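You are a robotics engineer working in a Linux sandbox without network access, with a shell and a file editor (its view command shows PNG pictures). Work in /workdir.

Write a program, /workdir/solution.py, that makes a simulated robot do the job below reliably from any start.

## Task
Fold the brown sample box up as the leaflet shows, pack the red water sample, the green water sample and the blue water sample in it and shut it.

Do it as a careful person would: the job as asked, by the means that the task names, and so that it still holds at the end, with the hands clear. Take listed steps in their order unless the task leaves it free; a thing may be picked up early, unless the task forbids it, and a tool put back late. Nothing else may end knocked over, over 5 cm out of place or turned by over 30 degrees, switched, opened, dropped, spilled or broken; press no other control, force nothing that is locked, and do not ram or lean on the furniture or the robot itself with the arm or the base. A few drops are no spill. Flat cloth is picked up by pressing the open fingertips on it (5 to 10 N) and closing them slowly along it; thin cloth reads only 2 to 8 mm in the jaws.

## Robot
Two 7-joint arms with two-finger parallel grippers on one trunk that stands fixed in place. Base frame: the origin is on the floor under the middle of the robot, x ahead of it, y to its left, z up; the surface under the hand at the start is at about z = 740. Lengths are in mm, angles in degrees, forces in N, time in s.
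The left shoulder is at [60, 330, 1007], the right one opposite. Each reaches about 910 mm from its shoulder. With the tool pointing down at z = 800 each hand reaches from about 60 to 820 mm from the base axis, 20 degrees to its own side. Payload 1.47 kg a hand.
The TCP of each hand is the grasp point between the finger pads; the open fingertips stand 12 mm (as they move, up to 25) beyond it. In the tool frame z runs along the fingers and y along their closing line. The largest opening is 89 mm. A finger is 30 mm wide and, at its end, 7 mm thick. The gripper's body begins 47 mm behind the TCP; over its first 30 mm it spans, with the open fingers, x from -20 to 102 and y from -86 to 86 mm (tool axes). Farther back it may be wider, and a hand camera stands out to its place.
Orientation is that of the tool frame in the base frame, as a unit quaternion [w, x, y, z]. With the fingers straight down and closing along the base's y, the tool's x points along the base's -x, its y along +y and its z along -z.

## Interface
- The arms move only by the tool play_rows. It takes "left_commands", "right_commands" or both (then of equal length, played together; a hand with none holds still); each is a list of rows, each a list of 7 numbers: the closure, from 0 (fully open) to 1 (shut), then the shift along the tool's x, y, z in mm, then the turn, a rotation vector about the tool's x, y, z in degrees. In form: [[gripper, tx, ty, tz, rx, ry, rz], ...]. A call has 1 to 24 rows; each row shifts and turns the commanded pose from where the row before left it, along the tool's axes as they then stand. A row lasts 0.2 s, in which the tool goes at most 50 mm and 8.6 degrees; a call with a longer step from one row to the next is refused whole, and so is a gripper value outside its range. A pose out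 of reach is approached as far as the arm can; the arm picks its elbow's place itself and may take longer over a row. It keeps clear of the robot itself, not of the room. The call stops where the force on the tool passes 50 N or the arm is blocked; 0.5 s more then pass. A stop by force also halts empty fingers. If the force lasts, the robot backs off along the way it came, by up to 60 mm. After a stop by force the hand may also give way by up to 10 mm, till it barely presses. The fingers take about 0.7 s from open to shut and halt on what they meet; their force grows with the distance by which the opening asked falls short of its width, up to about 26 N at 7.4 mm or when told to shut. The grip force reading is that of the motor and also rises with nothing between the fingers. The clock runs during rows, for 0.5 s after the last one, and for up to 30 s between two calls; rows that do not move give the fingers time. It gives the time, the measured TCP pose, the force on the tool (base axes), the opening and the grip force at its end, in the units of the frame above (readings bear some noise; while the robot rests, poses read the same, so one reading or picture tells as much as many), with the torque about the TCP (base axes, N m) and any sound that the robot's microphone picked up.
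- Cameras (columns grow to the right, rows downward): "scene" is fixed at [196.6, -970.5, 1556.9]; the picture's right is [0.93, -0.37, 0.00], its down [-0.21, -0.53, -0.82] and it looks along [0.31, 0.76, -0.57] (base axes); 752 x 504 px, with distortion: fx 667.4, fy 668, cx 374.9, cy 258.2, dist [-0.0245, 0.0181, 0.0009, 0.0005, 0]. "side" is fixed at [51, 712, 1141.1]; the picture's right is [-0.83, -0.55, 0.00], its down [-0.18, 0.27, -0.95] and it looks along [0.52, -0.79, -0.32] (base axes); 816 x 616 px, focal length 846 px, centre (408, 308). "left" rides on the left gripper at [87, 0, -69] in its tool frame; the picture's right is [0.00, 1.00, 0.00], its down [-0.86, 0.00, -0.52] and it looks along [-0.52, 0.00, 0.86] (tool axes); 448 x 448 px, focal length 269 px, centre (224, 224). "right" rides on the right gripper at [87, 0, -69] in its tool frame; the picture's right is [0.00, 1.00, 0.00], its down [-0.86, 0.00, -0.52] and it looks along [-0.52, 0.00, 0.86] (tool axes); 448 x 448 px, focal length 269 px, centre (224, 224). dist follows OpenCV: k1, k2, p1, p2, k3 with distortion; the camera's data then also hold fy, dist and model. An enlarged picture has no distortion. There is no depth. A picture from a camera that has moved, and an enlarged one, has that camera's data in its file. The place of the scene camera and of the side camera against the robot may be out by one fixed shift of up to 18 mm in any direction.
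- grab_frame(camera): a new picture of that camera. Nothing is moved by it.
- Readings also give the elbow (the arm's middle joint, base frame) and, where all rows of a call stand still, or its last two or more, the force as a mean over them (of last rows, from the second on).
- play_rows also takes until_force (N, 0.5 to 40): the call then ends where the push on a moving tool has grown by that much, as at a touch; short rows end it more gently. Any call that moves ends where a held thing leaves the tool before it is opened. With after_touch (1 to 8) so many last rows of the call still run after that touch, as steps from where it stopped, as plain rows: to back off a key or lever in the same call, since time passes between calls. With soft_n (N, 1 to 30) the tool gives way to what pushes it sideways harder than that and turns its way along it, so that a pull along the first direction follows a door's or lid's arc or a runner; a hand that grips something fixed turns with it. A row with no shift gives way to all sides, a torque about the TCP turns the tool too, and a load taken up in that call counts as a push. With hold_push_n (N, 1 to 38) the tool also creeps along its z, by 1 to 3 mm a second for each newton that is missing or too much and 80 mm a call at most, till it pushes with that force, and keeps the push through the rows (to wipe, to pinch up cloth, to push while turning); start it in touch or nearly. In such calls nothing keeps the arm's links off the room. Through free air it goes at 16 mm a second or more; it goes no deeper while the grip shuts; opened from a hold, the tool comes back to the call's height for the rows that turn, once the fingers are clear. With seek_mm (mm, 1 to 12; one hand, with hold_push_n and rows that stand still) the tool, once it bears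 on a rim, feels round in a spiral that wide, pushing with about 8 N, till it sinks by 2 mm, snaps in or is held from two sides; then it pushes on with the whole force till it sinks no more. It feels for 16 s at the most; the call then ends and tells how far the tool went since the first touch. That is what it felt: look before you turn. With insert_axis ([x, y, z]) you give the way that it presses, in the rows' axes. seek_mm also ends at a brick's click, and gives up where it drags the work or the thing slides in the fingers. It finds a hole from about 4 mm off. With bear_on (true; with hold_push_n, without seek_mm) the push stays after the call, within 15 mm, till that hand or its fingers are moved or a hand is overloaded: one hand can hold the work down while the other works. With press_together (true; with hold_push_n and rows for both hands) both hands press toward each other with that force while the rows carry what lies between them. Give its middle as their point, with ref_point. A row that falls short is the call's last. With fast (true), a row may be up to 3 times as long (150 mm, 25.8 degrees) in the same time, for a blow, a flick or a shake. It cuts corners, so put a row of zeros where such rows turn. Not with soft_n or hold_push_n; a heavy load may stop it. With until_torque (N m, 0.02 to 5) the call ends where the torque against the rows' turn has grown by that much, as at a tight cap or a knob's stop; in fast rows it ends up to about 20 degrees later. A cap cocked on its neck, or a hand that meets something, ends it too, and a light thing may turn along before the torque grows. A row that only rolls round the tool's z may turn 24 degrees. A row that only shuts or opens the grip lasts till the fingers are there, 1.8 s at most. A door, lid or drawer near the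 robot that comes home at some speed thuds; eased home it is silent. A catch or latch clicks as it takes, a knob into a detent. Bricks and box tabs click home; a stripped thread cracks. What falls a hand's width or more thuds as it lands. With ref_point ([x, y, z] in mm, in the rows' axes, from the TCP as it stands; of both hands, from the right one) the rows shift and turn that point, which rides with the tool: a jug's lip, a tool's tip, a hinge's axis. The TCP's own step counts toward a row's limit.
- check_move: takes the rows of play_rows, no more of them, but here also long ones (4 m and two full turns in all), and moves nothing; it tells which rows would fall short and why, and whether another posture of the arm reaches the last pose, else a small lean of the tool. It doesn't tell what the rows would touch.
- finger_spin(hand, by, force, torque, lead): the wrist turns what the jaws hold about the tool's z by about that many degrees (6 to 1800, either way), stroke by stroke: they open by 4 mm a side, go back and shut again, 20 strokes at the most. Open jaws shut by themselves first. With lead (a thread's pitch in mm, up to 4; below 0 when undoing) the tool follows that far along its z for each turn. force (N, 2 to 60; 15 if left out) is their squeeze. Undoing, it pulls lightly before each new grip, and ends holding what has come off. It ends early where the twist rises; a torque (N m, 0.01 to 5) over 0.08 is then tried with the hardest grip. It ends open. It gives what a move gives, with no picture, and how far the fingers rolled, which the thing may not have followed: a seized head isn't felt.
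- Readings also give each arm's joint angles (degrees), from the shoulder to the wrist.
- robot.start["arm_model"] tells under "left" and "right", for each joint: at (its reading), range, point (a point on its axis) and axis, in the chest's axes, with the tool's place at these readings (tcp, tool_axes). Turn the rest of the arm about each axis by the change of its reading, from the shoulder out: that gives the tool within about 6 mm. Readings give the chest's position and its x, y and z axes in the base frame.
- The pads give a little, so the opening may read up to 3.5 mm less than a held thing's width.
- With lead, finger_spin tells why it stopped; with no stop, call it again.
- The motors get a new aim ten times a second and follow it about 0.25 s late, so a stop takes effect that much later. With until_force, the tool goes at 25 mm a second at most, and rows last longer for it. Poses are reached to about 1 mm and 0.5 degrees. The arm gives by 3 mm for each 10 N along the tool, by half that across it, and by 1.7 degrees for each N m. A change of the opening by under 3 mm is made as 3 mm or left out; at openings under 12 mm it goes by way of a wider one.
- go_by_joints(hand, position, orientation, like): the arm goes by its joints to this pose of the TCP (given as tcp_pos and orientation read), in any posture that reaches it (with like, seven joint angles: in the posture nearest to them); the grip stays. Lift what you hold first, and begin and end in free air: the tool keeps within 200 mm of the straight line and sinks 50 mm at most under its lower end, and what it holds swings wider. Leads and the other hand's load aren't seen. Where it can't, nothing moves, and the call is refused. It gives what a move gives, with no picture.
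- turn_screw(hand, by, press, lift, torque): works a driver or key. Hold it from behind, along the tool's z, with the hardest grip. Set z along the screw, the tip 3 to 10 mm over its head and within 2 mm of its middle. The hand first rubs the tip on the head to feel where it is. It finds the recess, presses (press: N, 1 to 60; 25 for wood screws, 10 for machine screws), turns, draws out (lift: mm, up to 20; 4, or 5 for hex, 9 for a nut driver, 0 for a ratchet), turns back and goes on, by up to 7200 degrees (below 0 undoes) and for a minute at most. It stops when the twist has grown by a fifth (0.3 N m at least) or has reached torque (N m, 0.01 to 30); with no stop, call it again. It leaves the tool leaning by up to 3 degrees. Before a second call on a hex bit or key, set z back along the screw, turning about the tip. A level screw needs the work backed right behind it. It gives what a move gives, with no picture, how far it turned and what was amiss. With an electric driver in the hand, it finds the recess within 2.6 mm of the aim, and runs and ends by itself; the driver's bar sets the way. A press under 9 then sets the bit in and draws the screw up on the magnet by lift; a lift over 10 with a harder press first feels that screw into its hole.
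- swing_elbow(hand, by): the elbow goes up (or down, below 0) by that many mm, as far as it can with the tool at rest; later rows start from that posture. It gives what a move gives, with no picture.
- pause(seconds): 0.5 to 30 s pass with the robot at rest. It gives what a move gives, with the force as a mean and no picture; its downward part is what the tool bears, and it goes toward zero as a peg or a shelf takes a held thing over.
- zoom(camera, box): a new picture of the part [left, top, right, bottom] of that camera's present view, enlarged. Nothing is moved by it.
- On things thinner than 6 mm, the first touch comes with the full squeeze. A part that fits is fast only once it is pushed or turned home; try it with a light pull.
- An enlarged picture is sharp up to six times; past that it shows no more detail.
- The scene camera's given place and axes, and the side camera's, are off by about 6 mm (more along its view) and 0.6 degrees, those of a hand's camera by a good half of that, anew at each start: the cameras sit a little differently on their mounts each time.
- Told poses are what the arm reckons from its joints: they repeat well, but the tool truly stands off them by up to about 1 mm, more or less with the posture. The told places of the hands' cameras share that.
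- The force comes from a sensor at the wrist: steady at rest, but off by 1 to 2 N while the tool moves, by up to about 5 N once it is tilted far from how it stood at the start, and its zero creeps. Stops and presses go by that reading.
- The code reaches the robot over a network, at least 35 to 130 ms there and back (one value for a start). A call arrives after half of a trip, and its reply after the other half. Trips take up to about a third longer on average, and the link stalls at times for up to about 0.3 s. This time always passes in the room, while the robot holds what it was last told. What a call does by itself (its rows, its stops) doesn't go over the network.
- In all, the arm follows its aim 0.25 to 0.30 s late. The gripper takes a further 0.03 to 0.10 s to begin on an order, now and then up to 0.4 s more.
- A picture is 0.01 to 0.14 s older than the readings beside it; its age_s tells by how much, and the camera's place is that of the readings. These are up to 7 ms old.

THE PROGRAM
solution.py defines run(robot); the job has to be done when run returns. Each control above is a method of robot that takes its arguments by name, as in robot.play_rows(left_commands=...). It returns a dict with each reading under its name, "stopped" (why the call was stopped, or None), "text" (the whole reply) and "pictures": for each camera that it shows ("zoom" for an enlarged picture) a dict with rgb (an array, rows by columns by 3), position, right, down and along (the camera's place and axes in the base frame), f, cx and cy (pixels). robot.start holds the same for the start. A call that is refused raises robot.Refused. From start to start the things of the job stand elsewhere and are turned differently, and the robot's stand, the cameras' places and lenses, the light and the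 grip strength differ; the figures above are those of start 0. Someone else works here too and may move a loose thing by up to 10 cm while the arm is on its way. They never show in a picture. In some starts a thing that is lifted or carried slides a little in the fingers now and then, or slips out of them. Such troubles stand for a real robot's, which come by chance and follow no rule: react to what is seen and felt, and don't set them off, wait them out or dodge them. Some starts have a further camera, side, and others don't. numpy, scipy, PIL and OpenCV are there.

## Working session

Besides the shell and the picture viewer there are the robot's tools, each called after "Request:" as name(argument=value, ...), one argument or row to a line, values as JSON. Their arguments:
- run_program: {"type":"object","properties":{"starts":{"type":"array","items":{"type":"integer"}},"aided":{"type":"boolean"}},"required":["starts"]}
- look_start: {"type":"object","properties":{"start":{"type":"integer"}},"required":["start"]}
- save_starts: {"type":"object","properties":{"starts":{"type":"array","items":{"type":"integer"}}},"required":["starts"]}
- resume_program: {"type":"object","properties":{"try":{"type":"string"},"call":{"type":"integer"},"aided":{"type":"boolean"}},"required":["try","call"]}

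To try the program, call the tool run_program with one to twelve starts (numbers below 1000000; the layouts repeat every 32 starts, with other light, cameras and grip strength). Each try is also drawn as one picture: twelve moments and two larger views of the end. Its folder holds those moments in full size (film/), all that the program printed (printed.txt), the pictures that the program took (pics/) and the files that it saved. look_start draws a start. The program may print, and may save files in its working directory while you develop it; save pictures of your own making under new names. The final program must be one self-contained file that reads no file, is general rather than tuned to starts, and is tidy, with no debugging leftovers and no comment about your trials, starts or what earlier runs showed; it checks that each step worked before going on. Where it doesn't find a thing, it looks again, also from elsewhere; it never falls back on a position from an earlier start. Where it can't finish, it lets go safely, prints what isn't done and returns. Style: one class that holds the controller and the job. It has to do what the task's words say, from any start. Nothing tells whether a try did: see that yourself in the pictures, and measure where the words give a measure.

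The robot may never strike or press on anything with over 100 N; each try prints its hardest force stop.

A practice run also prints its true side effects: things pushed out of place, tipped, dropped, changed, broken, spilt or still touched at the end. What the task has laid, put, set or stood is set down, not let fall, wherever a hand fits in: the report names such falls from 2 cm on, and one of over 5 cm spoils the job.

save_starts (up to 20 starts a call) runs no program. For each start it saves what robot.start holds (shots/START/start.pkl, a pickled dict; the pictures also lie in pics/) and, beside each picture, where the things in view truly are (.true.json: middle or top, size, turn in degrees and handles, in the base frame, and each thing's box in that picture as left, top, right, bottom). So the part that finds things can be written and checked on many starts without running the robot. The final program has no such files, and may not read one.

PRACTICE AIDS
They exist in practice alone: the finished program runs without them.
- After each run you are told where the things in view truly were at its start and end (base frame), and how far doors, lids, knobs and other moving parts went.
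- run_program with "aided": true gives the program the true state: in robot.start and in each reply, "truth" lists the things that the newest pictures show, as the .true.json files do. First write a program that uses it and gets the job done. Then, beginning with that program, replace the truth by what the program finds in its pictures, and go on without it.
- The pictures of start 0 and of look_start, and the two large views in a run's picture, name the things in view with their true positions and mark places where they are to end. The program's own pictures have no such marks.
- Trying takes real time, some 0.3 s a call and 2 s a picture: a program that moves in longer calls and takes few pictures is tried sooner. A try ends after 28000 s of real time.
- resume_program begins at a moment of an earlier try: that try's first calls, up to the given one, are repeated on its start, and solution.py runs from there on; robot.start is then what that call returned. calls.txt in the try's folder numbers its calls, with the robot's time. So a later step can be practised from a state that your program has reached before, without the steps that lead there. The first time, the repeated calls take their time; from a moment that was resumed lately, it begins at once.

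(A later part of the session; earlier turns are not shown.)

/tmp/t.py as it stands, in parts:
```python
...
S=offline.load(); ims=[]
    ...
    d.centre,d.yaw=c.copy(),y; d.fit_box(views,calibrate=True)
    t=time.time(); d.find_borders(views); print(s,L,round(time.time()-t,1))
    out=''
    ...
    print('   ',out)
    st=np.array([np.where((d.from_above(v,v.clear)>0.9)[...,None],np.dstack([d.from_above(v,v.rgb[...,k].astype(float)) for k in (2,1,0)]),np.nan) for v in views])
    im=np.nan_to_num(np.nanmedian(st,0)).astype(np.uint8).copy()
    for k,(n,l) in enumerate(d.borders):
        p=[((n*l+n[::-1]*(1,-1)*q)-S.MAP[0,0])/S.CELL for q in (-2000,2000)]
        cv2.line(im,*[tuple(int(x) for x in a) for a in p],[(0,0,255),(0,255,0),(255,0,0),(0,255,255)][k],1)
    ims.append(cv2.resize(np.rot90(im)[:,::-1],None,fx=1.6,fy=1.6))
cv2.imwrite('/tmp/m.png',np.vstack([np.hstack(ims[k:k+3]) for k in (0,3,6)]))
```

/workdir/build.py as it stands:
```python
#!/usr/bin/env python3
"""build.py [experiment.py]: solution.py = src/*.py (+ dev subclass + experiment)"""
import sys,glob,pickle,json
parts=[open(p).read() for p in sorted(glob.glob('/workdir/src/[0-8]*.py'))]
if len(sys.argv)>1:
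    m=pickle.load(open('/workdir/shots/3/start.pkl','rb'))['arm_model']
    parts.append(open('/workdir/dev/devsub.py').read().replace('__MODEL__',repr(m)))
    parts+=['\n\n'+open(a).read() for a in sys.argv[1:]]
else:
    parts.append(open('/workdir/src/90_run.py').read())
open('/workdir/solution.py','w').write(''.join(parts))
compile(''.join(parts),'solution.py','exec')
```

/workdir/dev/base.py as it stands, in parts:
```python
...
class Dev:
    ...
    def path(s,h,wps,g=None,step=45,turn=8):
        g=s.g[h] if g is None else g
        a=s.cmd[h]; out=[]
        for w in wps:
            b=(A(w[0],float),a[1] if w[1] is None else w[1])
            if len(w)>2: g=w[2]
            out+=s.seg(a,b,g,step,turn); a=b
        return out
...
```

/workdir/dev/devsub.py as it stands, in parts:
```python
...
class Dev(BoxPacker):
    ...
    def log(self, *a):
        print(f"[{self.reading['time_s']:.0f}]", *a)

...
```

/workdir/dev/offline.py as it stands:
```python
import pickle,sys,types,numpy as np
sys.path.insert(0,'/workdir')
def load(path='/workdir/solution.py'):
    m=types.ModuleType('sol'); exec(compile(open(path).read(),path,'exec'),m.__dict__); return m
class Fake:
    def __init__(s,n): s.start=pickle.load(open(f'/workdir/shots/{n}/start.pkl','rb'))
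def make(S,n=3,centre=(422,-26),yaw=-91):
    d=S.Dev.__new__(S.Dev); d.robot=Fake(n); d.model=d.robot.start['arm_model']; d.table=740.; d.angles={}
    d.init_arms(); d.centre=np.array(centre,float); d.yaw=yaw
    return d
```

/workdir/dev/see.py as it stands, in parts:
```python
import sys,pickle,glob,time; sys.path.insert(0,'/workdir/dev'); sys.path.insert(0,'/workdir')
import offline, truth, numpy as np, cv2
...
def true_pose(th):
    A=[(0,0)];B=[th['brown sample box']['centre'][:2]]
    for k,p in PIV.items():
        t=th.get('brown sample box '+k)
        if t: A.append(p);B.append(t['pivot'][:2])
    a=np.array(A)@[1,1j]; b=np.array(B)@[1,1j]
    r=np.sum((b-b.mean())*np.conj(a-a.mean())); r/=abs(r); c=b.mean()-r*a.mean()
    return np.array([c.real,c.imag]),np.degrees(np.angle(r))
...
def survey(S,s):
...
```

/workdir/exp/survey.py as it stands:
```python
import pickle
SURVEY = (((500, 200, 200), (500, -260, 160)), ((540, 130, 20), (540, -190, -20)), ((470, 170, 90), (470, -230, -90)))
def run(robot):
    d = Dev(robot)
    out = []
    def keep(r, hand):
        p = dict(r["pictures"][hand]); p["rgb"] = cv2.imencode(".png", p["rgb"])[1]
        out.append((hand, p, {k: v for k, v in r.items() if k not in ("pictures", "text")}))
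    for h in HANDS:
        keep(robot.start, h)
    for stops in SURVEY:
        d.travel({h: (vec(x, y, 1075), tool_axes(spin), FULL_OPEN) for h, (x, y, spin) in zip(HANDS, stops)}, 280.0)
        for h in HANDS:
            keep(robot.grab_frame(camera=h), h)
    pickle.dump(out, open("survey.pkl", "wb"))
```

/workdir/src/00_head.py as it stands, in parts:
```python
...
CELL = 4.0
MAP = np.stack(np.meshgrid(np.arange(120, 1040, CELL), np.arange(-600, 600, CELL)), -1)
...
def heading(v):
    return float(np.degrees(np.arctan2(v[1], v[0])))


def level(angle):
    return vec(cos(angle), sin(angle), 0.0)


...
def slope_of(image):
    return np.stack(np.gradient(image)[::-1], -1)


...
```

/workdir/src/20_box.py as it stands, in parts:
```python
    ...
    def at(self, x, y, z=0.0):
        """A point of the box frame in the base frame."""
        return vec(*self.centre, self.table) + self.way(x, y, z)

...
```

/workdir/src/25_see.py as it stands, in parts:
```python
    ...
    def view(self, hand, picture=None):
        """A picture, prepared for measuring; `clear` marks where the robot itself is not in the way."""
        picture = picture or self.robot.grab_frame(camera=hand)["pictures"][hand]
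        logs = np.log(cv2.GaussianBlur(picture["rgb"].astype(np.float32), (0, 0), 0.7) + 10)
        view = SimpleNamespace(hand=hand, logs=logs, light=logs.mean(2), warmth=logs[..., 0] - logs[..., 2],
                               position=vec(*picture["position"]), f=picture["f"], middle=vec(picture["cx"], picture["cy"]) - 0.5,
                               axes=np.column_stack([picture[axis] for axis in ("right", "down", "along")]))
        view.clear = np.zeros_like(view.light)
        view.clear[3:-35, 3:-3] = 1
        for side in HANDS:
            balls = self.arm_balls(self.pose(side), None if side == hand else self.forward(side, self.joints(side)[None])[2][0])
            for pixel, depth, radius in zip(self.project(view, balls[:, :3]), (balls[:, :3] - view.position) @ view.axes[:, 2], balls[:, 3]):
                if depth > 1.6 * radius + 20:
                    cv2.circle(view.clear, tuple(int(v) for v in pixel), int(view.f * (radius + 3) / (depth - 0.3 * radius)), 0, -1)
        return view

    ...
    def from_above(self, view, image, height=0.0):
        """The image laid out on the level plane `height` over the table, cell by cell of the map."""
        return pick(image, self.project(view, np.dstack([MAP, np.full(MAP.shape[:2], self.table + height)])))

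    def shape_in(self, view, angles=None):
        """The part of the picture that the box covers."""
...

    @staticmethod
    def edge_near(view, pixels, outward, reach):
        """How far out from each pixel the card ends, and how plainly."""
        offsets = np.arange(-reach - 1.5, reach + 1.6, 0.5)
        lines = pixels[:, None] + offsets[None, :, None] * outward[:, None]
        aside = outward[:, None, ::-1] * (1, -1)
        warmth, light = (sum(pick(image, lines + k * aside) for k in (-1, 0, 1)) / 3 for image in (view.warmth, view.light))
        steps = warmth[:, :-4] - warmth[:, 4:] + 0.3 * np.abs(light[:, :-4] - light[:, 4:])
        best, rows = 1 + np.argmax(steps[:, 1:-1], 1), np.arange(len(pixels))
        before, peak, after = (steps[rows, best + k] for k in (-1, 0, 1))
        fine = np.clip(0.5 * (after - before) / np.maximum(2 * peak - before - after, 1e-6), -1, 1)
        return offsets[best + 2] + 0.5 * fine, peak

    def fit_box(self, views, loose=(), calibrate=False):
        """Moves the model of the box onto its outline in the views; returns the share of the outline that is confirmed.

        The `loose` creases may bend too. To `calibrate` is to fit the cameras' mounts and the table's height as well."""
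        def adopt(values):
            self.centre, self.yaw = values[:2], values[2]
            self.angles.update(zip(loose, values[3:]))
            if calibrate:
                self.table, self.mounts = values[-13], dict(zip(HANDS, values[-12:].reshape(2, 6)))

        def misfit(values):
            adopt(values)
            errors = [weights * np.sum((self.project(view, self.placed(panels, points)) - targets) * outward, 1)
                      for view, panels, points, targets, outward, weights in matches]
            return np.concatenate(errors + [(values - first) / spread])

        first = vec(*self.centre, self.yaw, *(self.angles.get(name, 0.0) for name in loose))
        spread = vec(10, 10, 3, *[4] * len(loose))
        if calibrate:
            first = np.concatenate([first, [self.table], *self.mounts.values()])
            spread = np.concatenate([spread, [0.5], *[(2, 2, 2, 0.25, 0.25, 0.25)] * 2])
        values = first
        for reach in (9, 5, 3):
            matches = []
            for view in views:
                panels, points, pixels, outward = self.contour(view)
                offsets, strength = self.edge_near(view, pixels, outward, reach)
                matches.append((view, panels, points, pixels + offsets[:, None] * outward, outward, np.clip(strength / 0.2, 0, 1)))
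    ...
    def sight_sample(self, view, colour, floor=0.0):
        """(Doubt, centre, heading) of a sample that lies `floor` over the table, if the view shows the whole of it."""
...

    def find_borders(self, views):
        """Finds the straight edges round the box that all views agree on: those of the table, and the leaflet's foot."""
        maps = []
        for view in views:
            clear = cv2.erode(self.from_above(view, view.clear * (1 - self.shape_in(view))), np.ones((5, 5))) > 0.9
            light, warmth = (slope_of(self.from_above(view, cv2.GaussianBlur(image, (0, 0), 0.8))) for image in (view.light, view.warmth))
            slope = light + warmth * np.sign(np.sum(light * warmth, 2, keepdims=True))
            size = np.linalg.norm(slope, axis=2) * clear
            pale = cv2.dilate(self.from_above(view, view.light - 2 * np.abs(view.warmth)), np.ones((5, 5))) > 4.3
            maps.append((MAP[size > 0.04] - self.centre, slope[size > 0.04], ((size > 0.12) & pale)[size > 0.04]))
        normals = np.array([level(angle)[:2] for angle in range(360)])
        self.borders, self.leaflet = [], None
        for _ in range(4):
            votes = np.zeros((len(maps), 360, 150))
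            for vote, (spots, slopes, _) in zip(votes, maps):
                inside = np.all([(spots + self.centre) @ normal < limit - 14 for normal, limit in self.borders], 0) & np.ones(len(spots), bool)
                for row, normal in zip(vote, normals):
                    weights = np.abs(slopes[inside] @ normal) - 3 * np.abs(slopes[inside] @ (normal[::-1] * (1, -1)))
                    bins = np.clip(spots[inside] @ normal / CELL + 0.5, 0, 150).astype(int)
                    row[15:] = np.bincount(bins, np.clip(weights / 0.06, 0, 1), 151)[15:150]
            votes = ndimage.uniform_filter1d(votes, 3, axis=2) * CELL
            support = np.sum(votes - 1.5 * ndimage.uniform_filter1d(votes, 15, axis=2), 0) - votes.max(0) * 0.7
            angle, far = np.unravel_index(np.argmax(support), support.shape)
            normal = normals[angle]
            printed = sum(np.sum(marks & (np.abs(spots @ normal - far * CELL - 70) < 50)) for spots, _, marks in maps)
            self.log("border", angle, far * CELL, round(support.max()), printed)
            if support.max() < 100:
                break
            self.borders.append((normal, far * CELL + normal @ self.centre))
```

View /tmp/m.png

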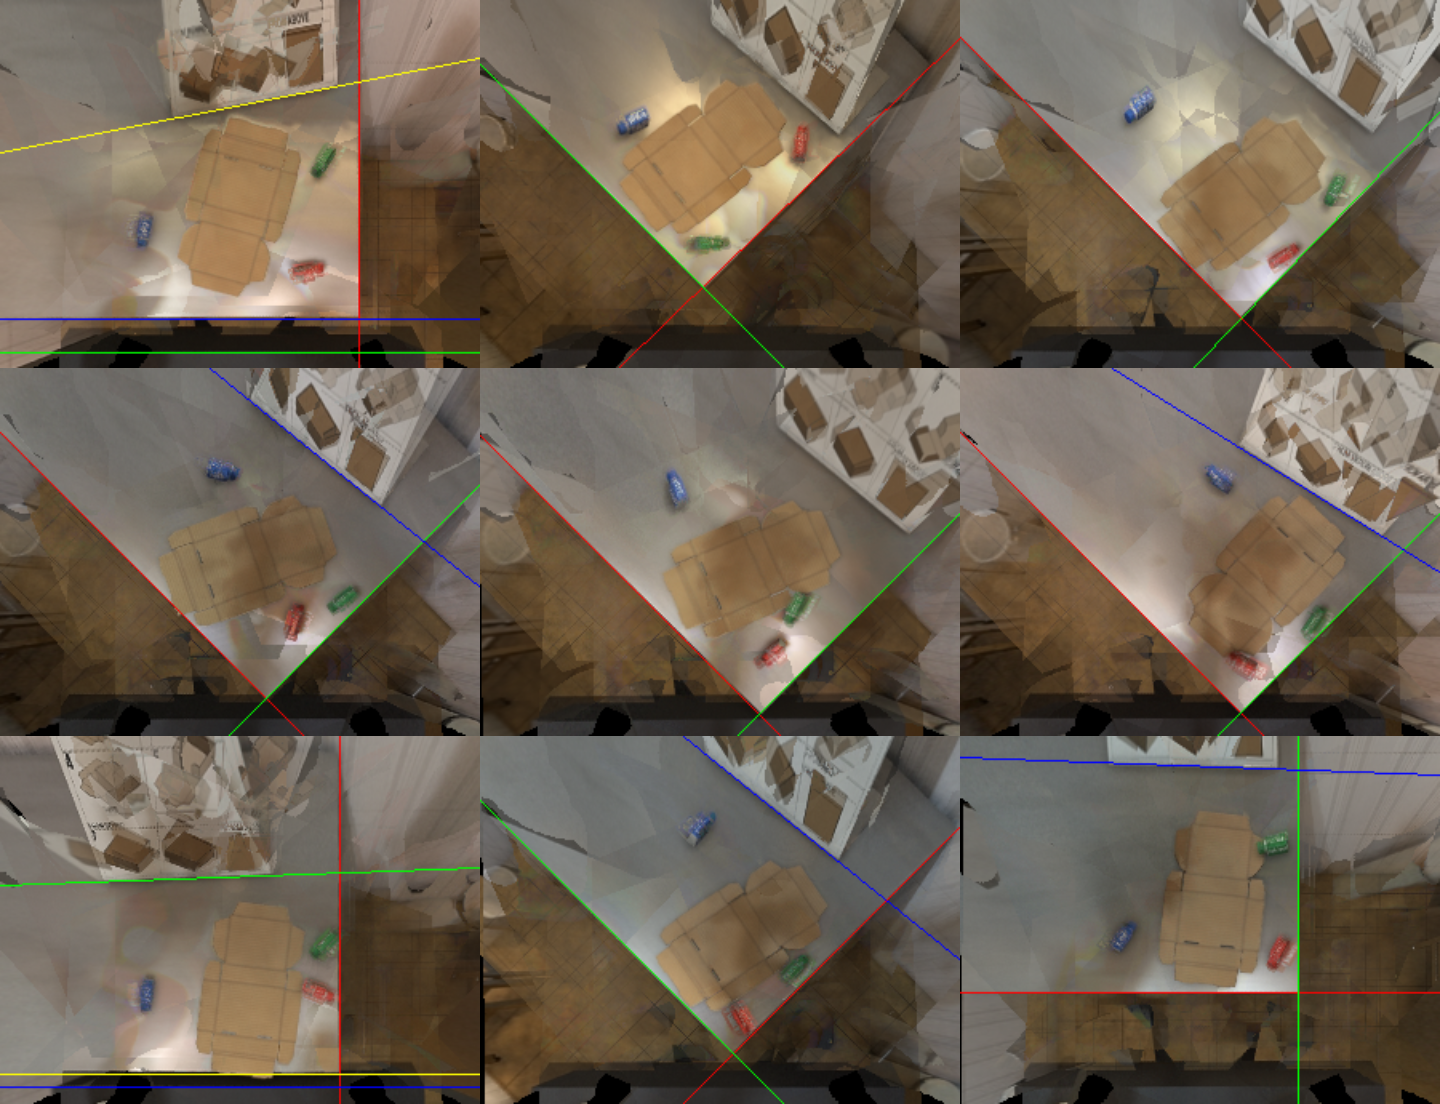

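```bash
cd /workdir; python3 - <<'E'
s=open('src/25_see.py').read()
s=s[:s.index("    def find_borders")]+'''    def edge_cells(self, view):
        """The cells of the map where the view shows an edge beside box and samples, its slope, and whether it is print."""
        clear = cv2.erode(self.from_above(view, view.clear * (1 - self.shape_in(view))), np.ones((5, 5))) > 0.9
        for centre, _ in self.samples.values():
            clear &= np.linalg.norm(MAP - centre, axis=2) > 55
        light, warmth = (slope_of(self.from_above(view, cv2.GaussianBlur(image, (0, 0), 0.8))) for image in (view.light, view.warmth))
        slope = light + warmth * np.sign(np.sum(light * warmth, 2, keepdims=True))
        size = np.linalg.norm(slope, axis=2) * clear
        pale = cv2.dilate(self.from_above(view, view.light - 2 * np.abs(view.warmth)), np.ones((5, 5))) > 4.0
        return MAP[size > 0.04], slope[size > 0.04], ((size > 0.12) & pale)[size > 0.04]

    def on_table(self, points):
        """How far the points lie within the table's edges."""
        points = np.asarray(points)[..., :2]
        return np.min([limit - points @ normal for normal, limit in self.borders] + [np.full(points.shape[:-1], 999.0)], 0)

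    def find_table(self, edges):
        """Finds the long straight edges round the box on which the views agree."""
        normals = np.array([level(angle)[:2] for angle in range(360)])
        self.borders = []
        while len(self.borders) < 5:
            votes = np.zeros((len(edges), len(normals), 150))
            for vote, (spots, slopes, _) in zip(votes, edges):
                inside = self.on_table(spots) > 14
                spots, slopes = spots[inside] - self.centre, slopes[inside]
                for row, normal in zip(vote, normals):
                    weights = np.abs(slopes @ normal) - 3 * np.abs(slopes @ (normal[::-1] * (1, -1)))
                    bins = np.clip(spots @ normal / CELL + 0.5, 0, 150).astype(int)
                    row[15:] = np.bincount(bins, np.clip(weights / 0.06, 0, 1), 151)[15:150]
            votes = ndimage.uniform_filter1d(votes, 3, axis=2) * CELL
            support = np.sum(votes - 1.5 * ndimage.uniform_filter1d(votes, 15, axis=2), 0) - 0.7 * votes.max(0)
            angle, far = np.unravel_index(np.argmax(support), support.shape)
            self.log("border", angle, far * CELL, support.max())
            if support.max() < 150:
                return
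            spots, printed = (np.concatenate([edge[k] for edge in edges]) for k in (0, 2))
            border = normals[angle], far * CELL + normals[angle] @ self.centre
            beyond = np.abs(spots @ border[0] - border[1] - 60) < 40
            if np.sum(printed & beyond & (self.on_table(spots) > 14)) > 600:
                edges = [tuple(part[edge[0] @ border[0] < border[1] - 14] for part in edge) for edge in edges]
            else:
                self.borders.append(border)

    def find_leaflet(self, edges):
        """Finds the largest printed patch on the table, and the line along its foot."""
        spots, printed = (np.concatenate([edge[k] for edge in edges]) for k in (0, 2))
        rows, columns = np.round((spots - MAP[0, 0]) / CELL).astype(int).T[::-1]
        inside = self.on_table(spots) > 14
        density = np.zeros(MAP.shape[:2])
        np.add.at(density, (rows, columns), printed & inside)
        labels, count = ndimage.label(ndimage.gaussian_filter(density, 5) > 0.1)
        sizes = np.bincount(labels.ravel(), minlength=2)[1:]
        self.leaflet = None
        if sizes.max() > 400:
            patch = ndimage.binary_dilation(labels == 1 + np.argmax(sizes), iterations=6)
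            spots = spots[patch[rows, columns] & inside]
            fronts = []
            for angle in heading(spots.mean(0) - self.centre) + np.arange(-45, 46):
                depths = spots @ level(angle)[:2]
                foot = np.percentile(depths, 1)
                fronts.append((np.sum(depths < foot + 14), angle, foot))
            _, angle, foot = max(fronts)
            self.leaflet = level(angle)[:2], foot
        self.log("leaflet", sizes.max(), self.leaflet and heading(self.leaflet[0]) or 0)
'''
open('src/25_see.py','w').write(s)
s=open('/tmp/t.py').read()
a=s.index("    t=time.time(); d.find"); b=s.index("    st=np.array")
s=s[:a]+'''    d.samples={col:min(x for x in (d.sight_sample(v,col) for v in views) if x)[1:] for col in S.SLOTS}
    t=time.time(); E=[d.edge_cells(v) for v in views]; d.find_table(E); d.find_leaflet(E); print(s,L,len(d.borders),round(time.time()-t,1))
'''+s[b:].replace("enumerate(d.borders)","enumerate([d.leaflet]+d.borders)").replace("[(0,0,255),(0,255,0),(255,0,0),(0,255,255)][k]","(0,0,255) if k==0 else (0,255,0)").replace("fx=1.6,fy=1.6","fx=1.3,fy=1.3")
open('/tmp/t.py','w').write(s)
E
python3 build.py exp/survey.py; python3 -W ignore /tmp/t.py
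```

```text
0 [(270, 288, 706), (180, 412, 604), (180, 328, 372), (11, 204, 237), (11, 184, 179), (354, 176, 81), (2575, 82)] 4 1.4
4 [(224, 240, 1063), (135, 184, 1043), (275, 92, 45), (16846, -54)] 1 0.9
7 [(135, 172, 1367), (226, 224, 588), (294, 404, 35), (27172, -179)] 0 1.0
12 [(135, 168, 969), (225, 304, 828), (321, 356, 124), (9207, -3)] 1 0.8
19 [(135, 196, 1111), (225, 292, 752), (321, 360, 90), (9704, -39)] 1 0.9
20 [(135, 336, 1192), (225, 196, 445), (328, 192, 131), (11434, -32)] 1 0.9
23 [(270, 224, 740), (2, 340, 296), (180, 188, 184), (180, 156, 210), (2, 320, 156), (352, 64, 50), (1164, 97)] 4 1.2
24 [(135, 176, 1042), (225, 204, 892), (321, 344, 144), (8756, 136)] 1 0.9
31 [(180, 180, 1407), (270, 216, 499), (358, 384, 142), (3546, 30)] 2 0.9
```

View /tmp/m.png

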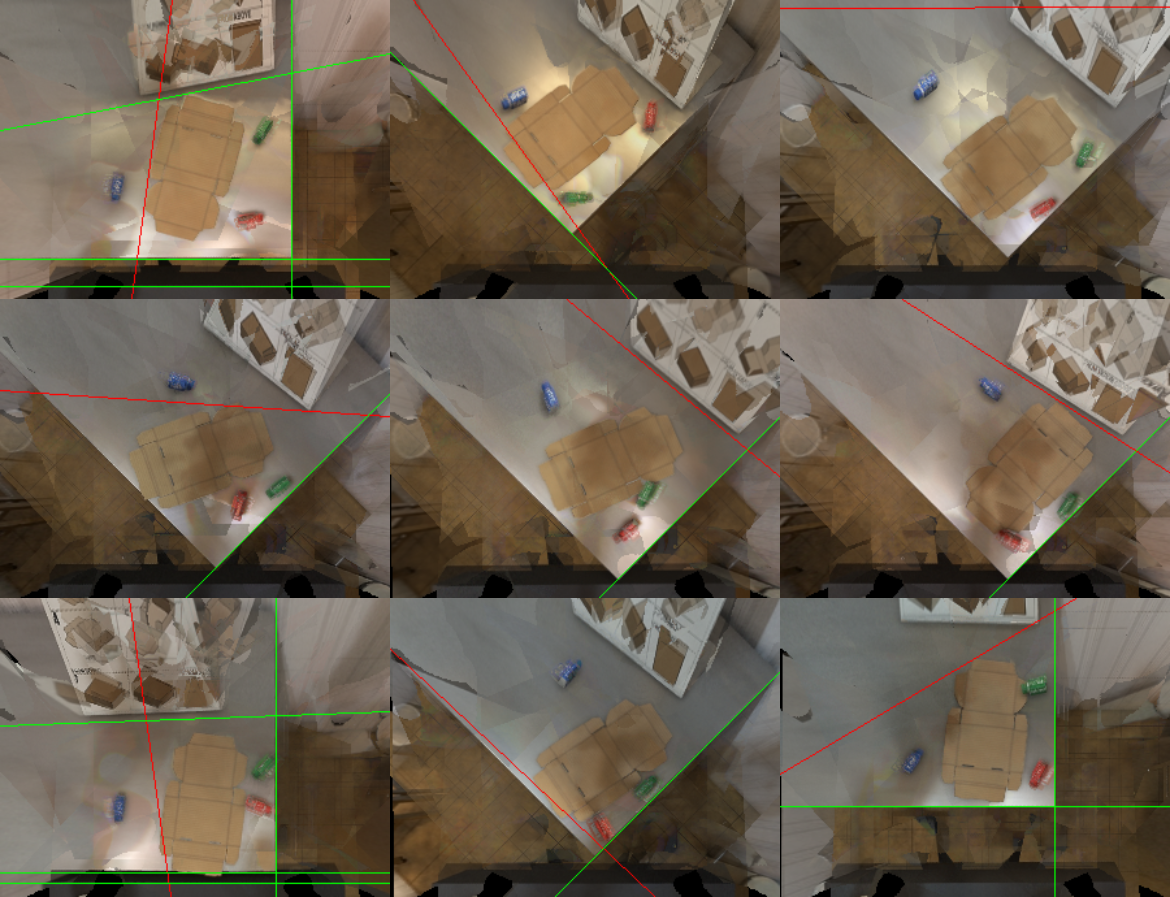

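```bash
cd /workdir; cat > /tmp/t2.py <<'E'
import sys; sys.path.insert(0,'/workdir/dev')
from see import *
S=offline.load(); ims=[]
for s in (4,7,31):
    d,views,th=survey(S,s); c,y=true_pose(th)
    d.centre,d.yaw=c.copy(),y; d.fit_box(views,calibrate=True); d.samples={}
    for v in [views[k] for k in (0,1,2,3,6)]:
        im=np.dstack([d.from_above(v,v.rgb[...,k]*(0.3+0.5*v.clear)) for k in (2,1,0)]).astype(np.uint8)
        sp,sl,pr=d.edge_cells(v); ij=np.round((sp-S.MAP[0,0])/4).astype(int)
        im[ij[:,1],ij[:,0]]=np.where(pr[:,None],(0,0,255),(0,255,0))
        ims.append(np.rot90(im)[:,::-1])
cv2.imwrite('/tmp/m.png',np.vstack([np.hstack(ims[k:k+5]) for k in (0,5,10)]))
E
python3 /tmp/t2.py; grep -h -A0 -o '{"name": "box leaflet[^}]*}' shots/30/pics/000_left.true.json
```

```text
{"name": "box leaflet", "centre": [782.0, 33.0, 873.0], "size": [420.0, 193.0, 265.0], "yaw": -86.0, "tilt": 0, "foot_top_z": [740.0, 1005.0], "box": [0, 239, 283, 433]}
```

View /tmp/m.png

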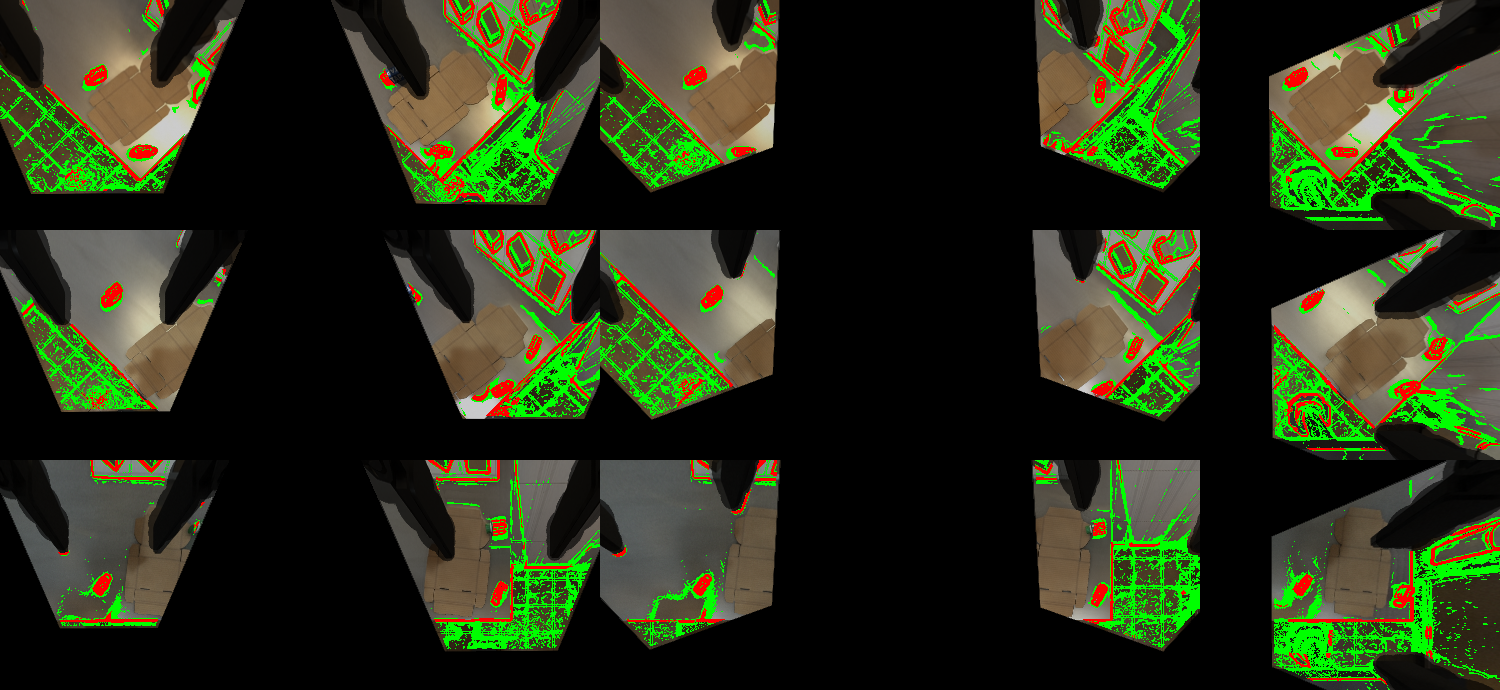

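```bash
cd /workdir; python3 - <<'E'
s=open('src/25_see.py').read()
s=s.replace("int(view.f * (radius + 3) / (depth - 0.3 * radius))","int(view.f * (radius + 6) / (depth - 0.3 * radius))")
s=s.replace('''        size = np.linalg.norm(slope, axis=2) * clear
        pale = cv2.dilate(self.from_above(view, view.light - 2 * np.abs(view.warmth)), np.ones((5, 5))) > 4.0
        return MAP[size > 0.04], slope[size > 0.04], ((size > 0.12) & pale)[size > 0.04]
''','''        edge = clear & (np.linalg.norm(slope, axis=2) > 0.04)
        drawn = (np.linalg.norm(warmth, axis=2) > 0.05) & (np.sum(light * warmth, 2) < -0.004)
        return MAP[edge], slope[edge], drawn[edge]
''').replace("and whether it is print.","and whether it is brown on white.")
a=s.index("    def find_table")
s=s[:a]+'''    @staticmethod
    def line_votes(spots, slopes, angles):
        """How much edge lies along each straight line, by the heading of its normal and its distance in cells."""
        votes = []
        for angle in angles:
            weights = np.abs(slopes @ level(angle)[:2]) - 3 * np.abs(slopes @ level(angle + 90)[:2])
            cells = np.clip(spots @ level(angle)[:2] / CELL + 0.5, 0, 160).astype(int)
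            votes.append(np.bincount(cells, np.clip(weights / 0.06, 0, 1) * (cells > 15), 161)[:160])
        votes = ndimage.uniform_filter1d(np.array(votes), 3) * CELL
        return votes - ndimage.uniform_filter1d(votes, 15)

    def find_table(self, edges):
        """Finds the table's edges beside the box and before it: long straight lines on which the views agree."""
        self.borders, angles = [], np.arange(70, 291)
        while len(self.borders) < 5:
            votes = np.array([self.line_votes(spots[inside] - self.centre, slopes[inside], angles)
                              for spots, slopes, _ in edges for inside in [self.on_table(spots) > 14]])
            support = votes.sum(0) - votes.max(0)
            index, far = np.unravel_index(np.argmax(support), support.shape)
            self.log("border", angles[index], far * CELL, support.max())
            if support.max() < 130:
                return
            normal = level(angles[index])[:2]
            self.borders.append((normal, far * CELL + normal @ self.centre))

    def find_leaflet(self, edges):
        """Finds the largest patch of drawings on the table, and the line along its foot."""
        def cells(spots):
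            return tuple(np.round((spots - MAP[0, 0]) / CELL).astype(int).T[::-1])

        marks = np.concatenate([spots[drawn & (self.on_table(spots) > 20)] for spots, _, drawn in edges])
        density = np.zeros(MAP.shape[:2])
        np.add.at(density, cells(marks), 1)
        labels, _ = ndimage.label(ndimage.gaussian_filter(density, 5) > 0.06)
        sizes = np.bincount(labels[cells(marks)], minlength=2)[1:]
        self.leaflet = None
        if sizes.max() > 100:
            patch = labels == 1 + np.argmax(sizes)
            marks = marks[patch[cells(marks)]]
            angles = heading(marks.mean(0) - self.centre) + np.arange(-50, 51)
            patch = ndimage.binary_dilation(patch, iterations=5)
            sharpness = sum(np.sum(self.line_votes(spots[near] - self.centre, slopes[near], angles) ** 2, 1)
                            for spots, slopes, _ in edges for near in [patch[cells(spots)] & (self.on_table(spots) > 20)])
            normal = level(angles[np.argmax(sharpness)])[:2]
            self.leaflet = normal, np.percentile(marks @ normal, 2) - 15
        self.log("leaflet", sizes.max(), self.leaflet and heading(self.leaflet[0]) or 0)
'''
open('src/25_see.py','w').write(s)
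E
python3 build.py exp/survey.py; python3 -W ignore /tmp/t.py
```

```text
0 [(270, 288, 1097), (180, 328, 738), (270, 236, 99), (2414, 11)] 2 0.6
4 [(224, 240, 1538), (135, 184, 1391), (275, 92, 78), (2163, -40)] 2 0.9
7 [(135, 172, 1688), (225, 220, 1054), (288, 368, 66), (1809, -39)] 2 0.8
12 [(135, 168, 1209), (225, 304, 1007), (233, 220, 61), (1795, -37)] 2 0.6
19 [(135, 196, 1529), (225, 292, 922), (289, 428, 89), (2351, -39)] 2 0.8
20 [(135, 336, 1552), (224, 196, 629), (212, 68, 56), (2530, -32)] 2 0.8
23 [(270, 224, 999), (180, 188, 491), (180, 156, 380), (273, 76, 145), (282, 112, 88), (3540, 2)] 4 1.0
24 [(135, 176, 1368), (225, 204, 1142), (247, 180, 173), (257, 116, 85), (1462, -38)] 3 0.9
31 [(180, 180, 1857), (270, 216, 686), (88, 276, 59), (461, -1)] 2 0.6
```

View /tmp/m.png

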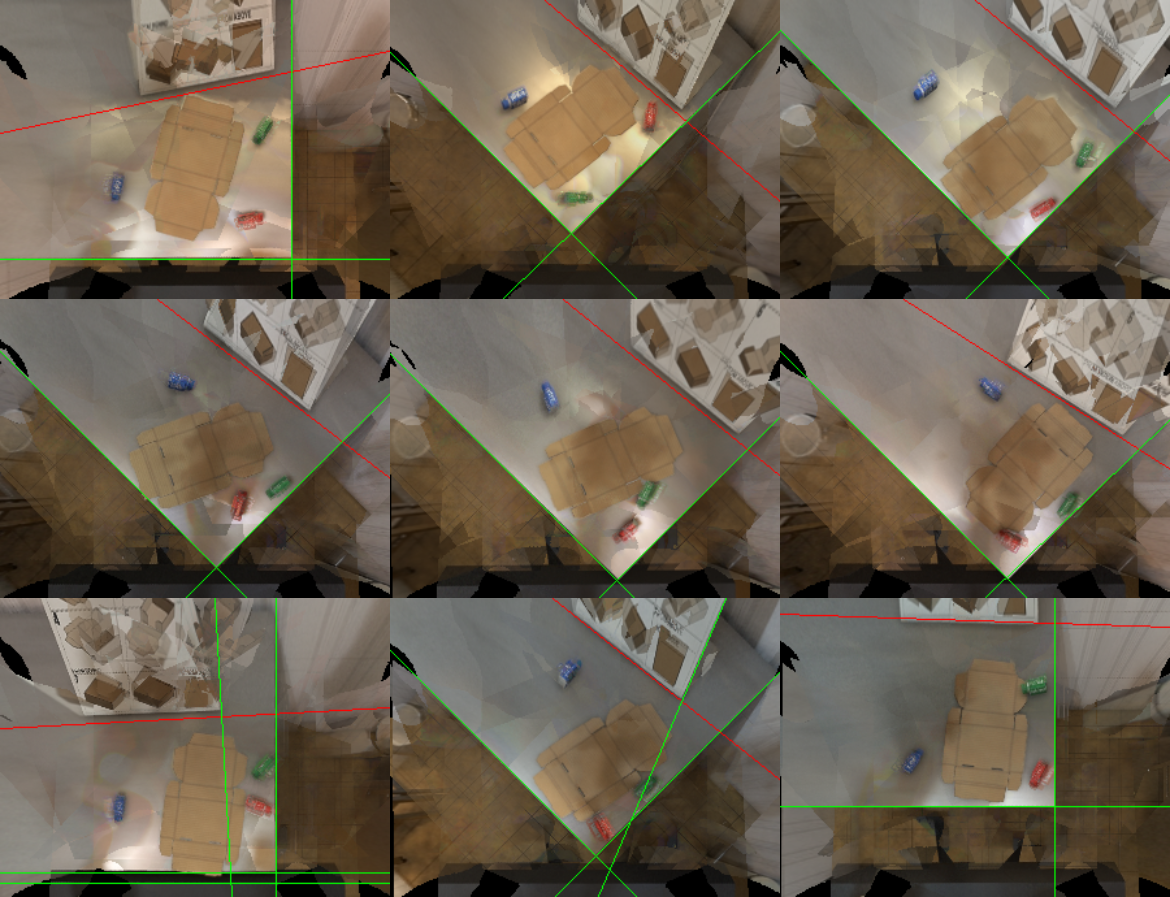

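```bash
cd /workdir && ls && wc -l src/*.py dev/*.py
```

```text
build.py
dev
exp
last.sh
mk.sh
pics
pr.sh
runs
shots
solution.py
src
start0
truth.py
  174 src/00_head.py
  297 src/10_arms.py
   62 src/20_box.py
  225 src/25_see.py
  234 src/30_fold.py
  135 src/40_pack.py
   91 dev/base.py
   94 dev/devsub.py
   15 dev/e1.py
   18 dev/e2.py
   23 dev/e3.py
   42 dev/e4.py
   16 dev/e5.py
   45 dev/feas.py
   16 dev/mont.py
   10 dev/offline.py
  180 dev/old_fold_v1.py
   33 dev/see.py
   19 dev/vis.py
 1729 total
```

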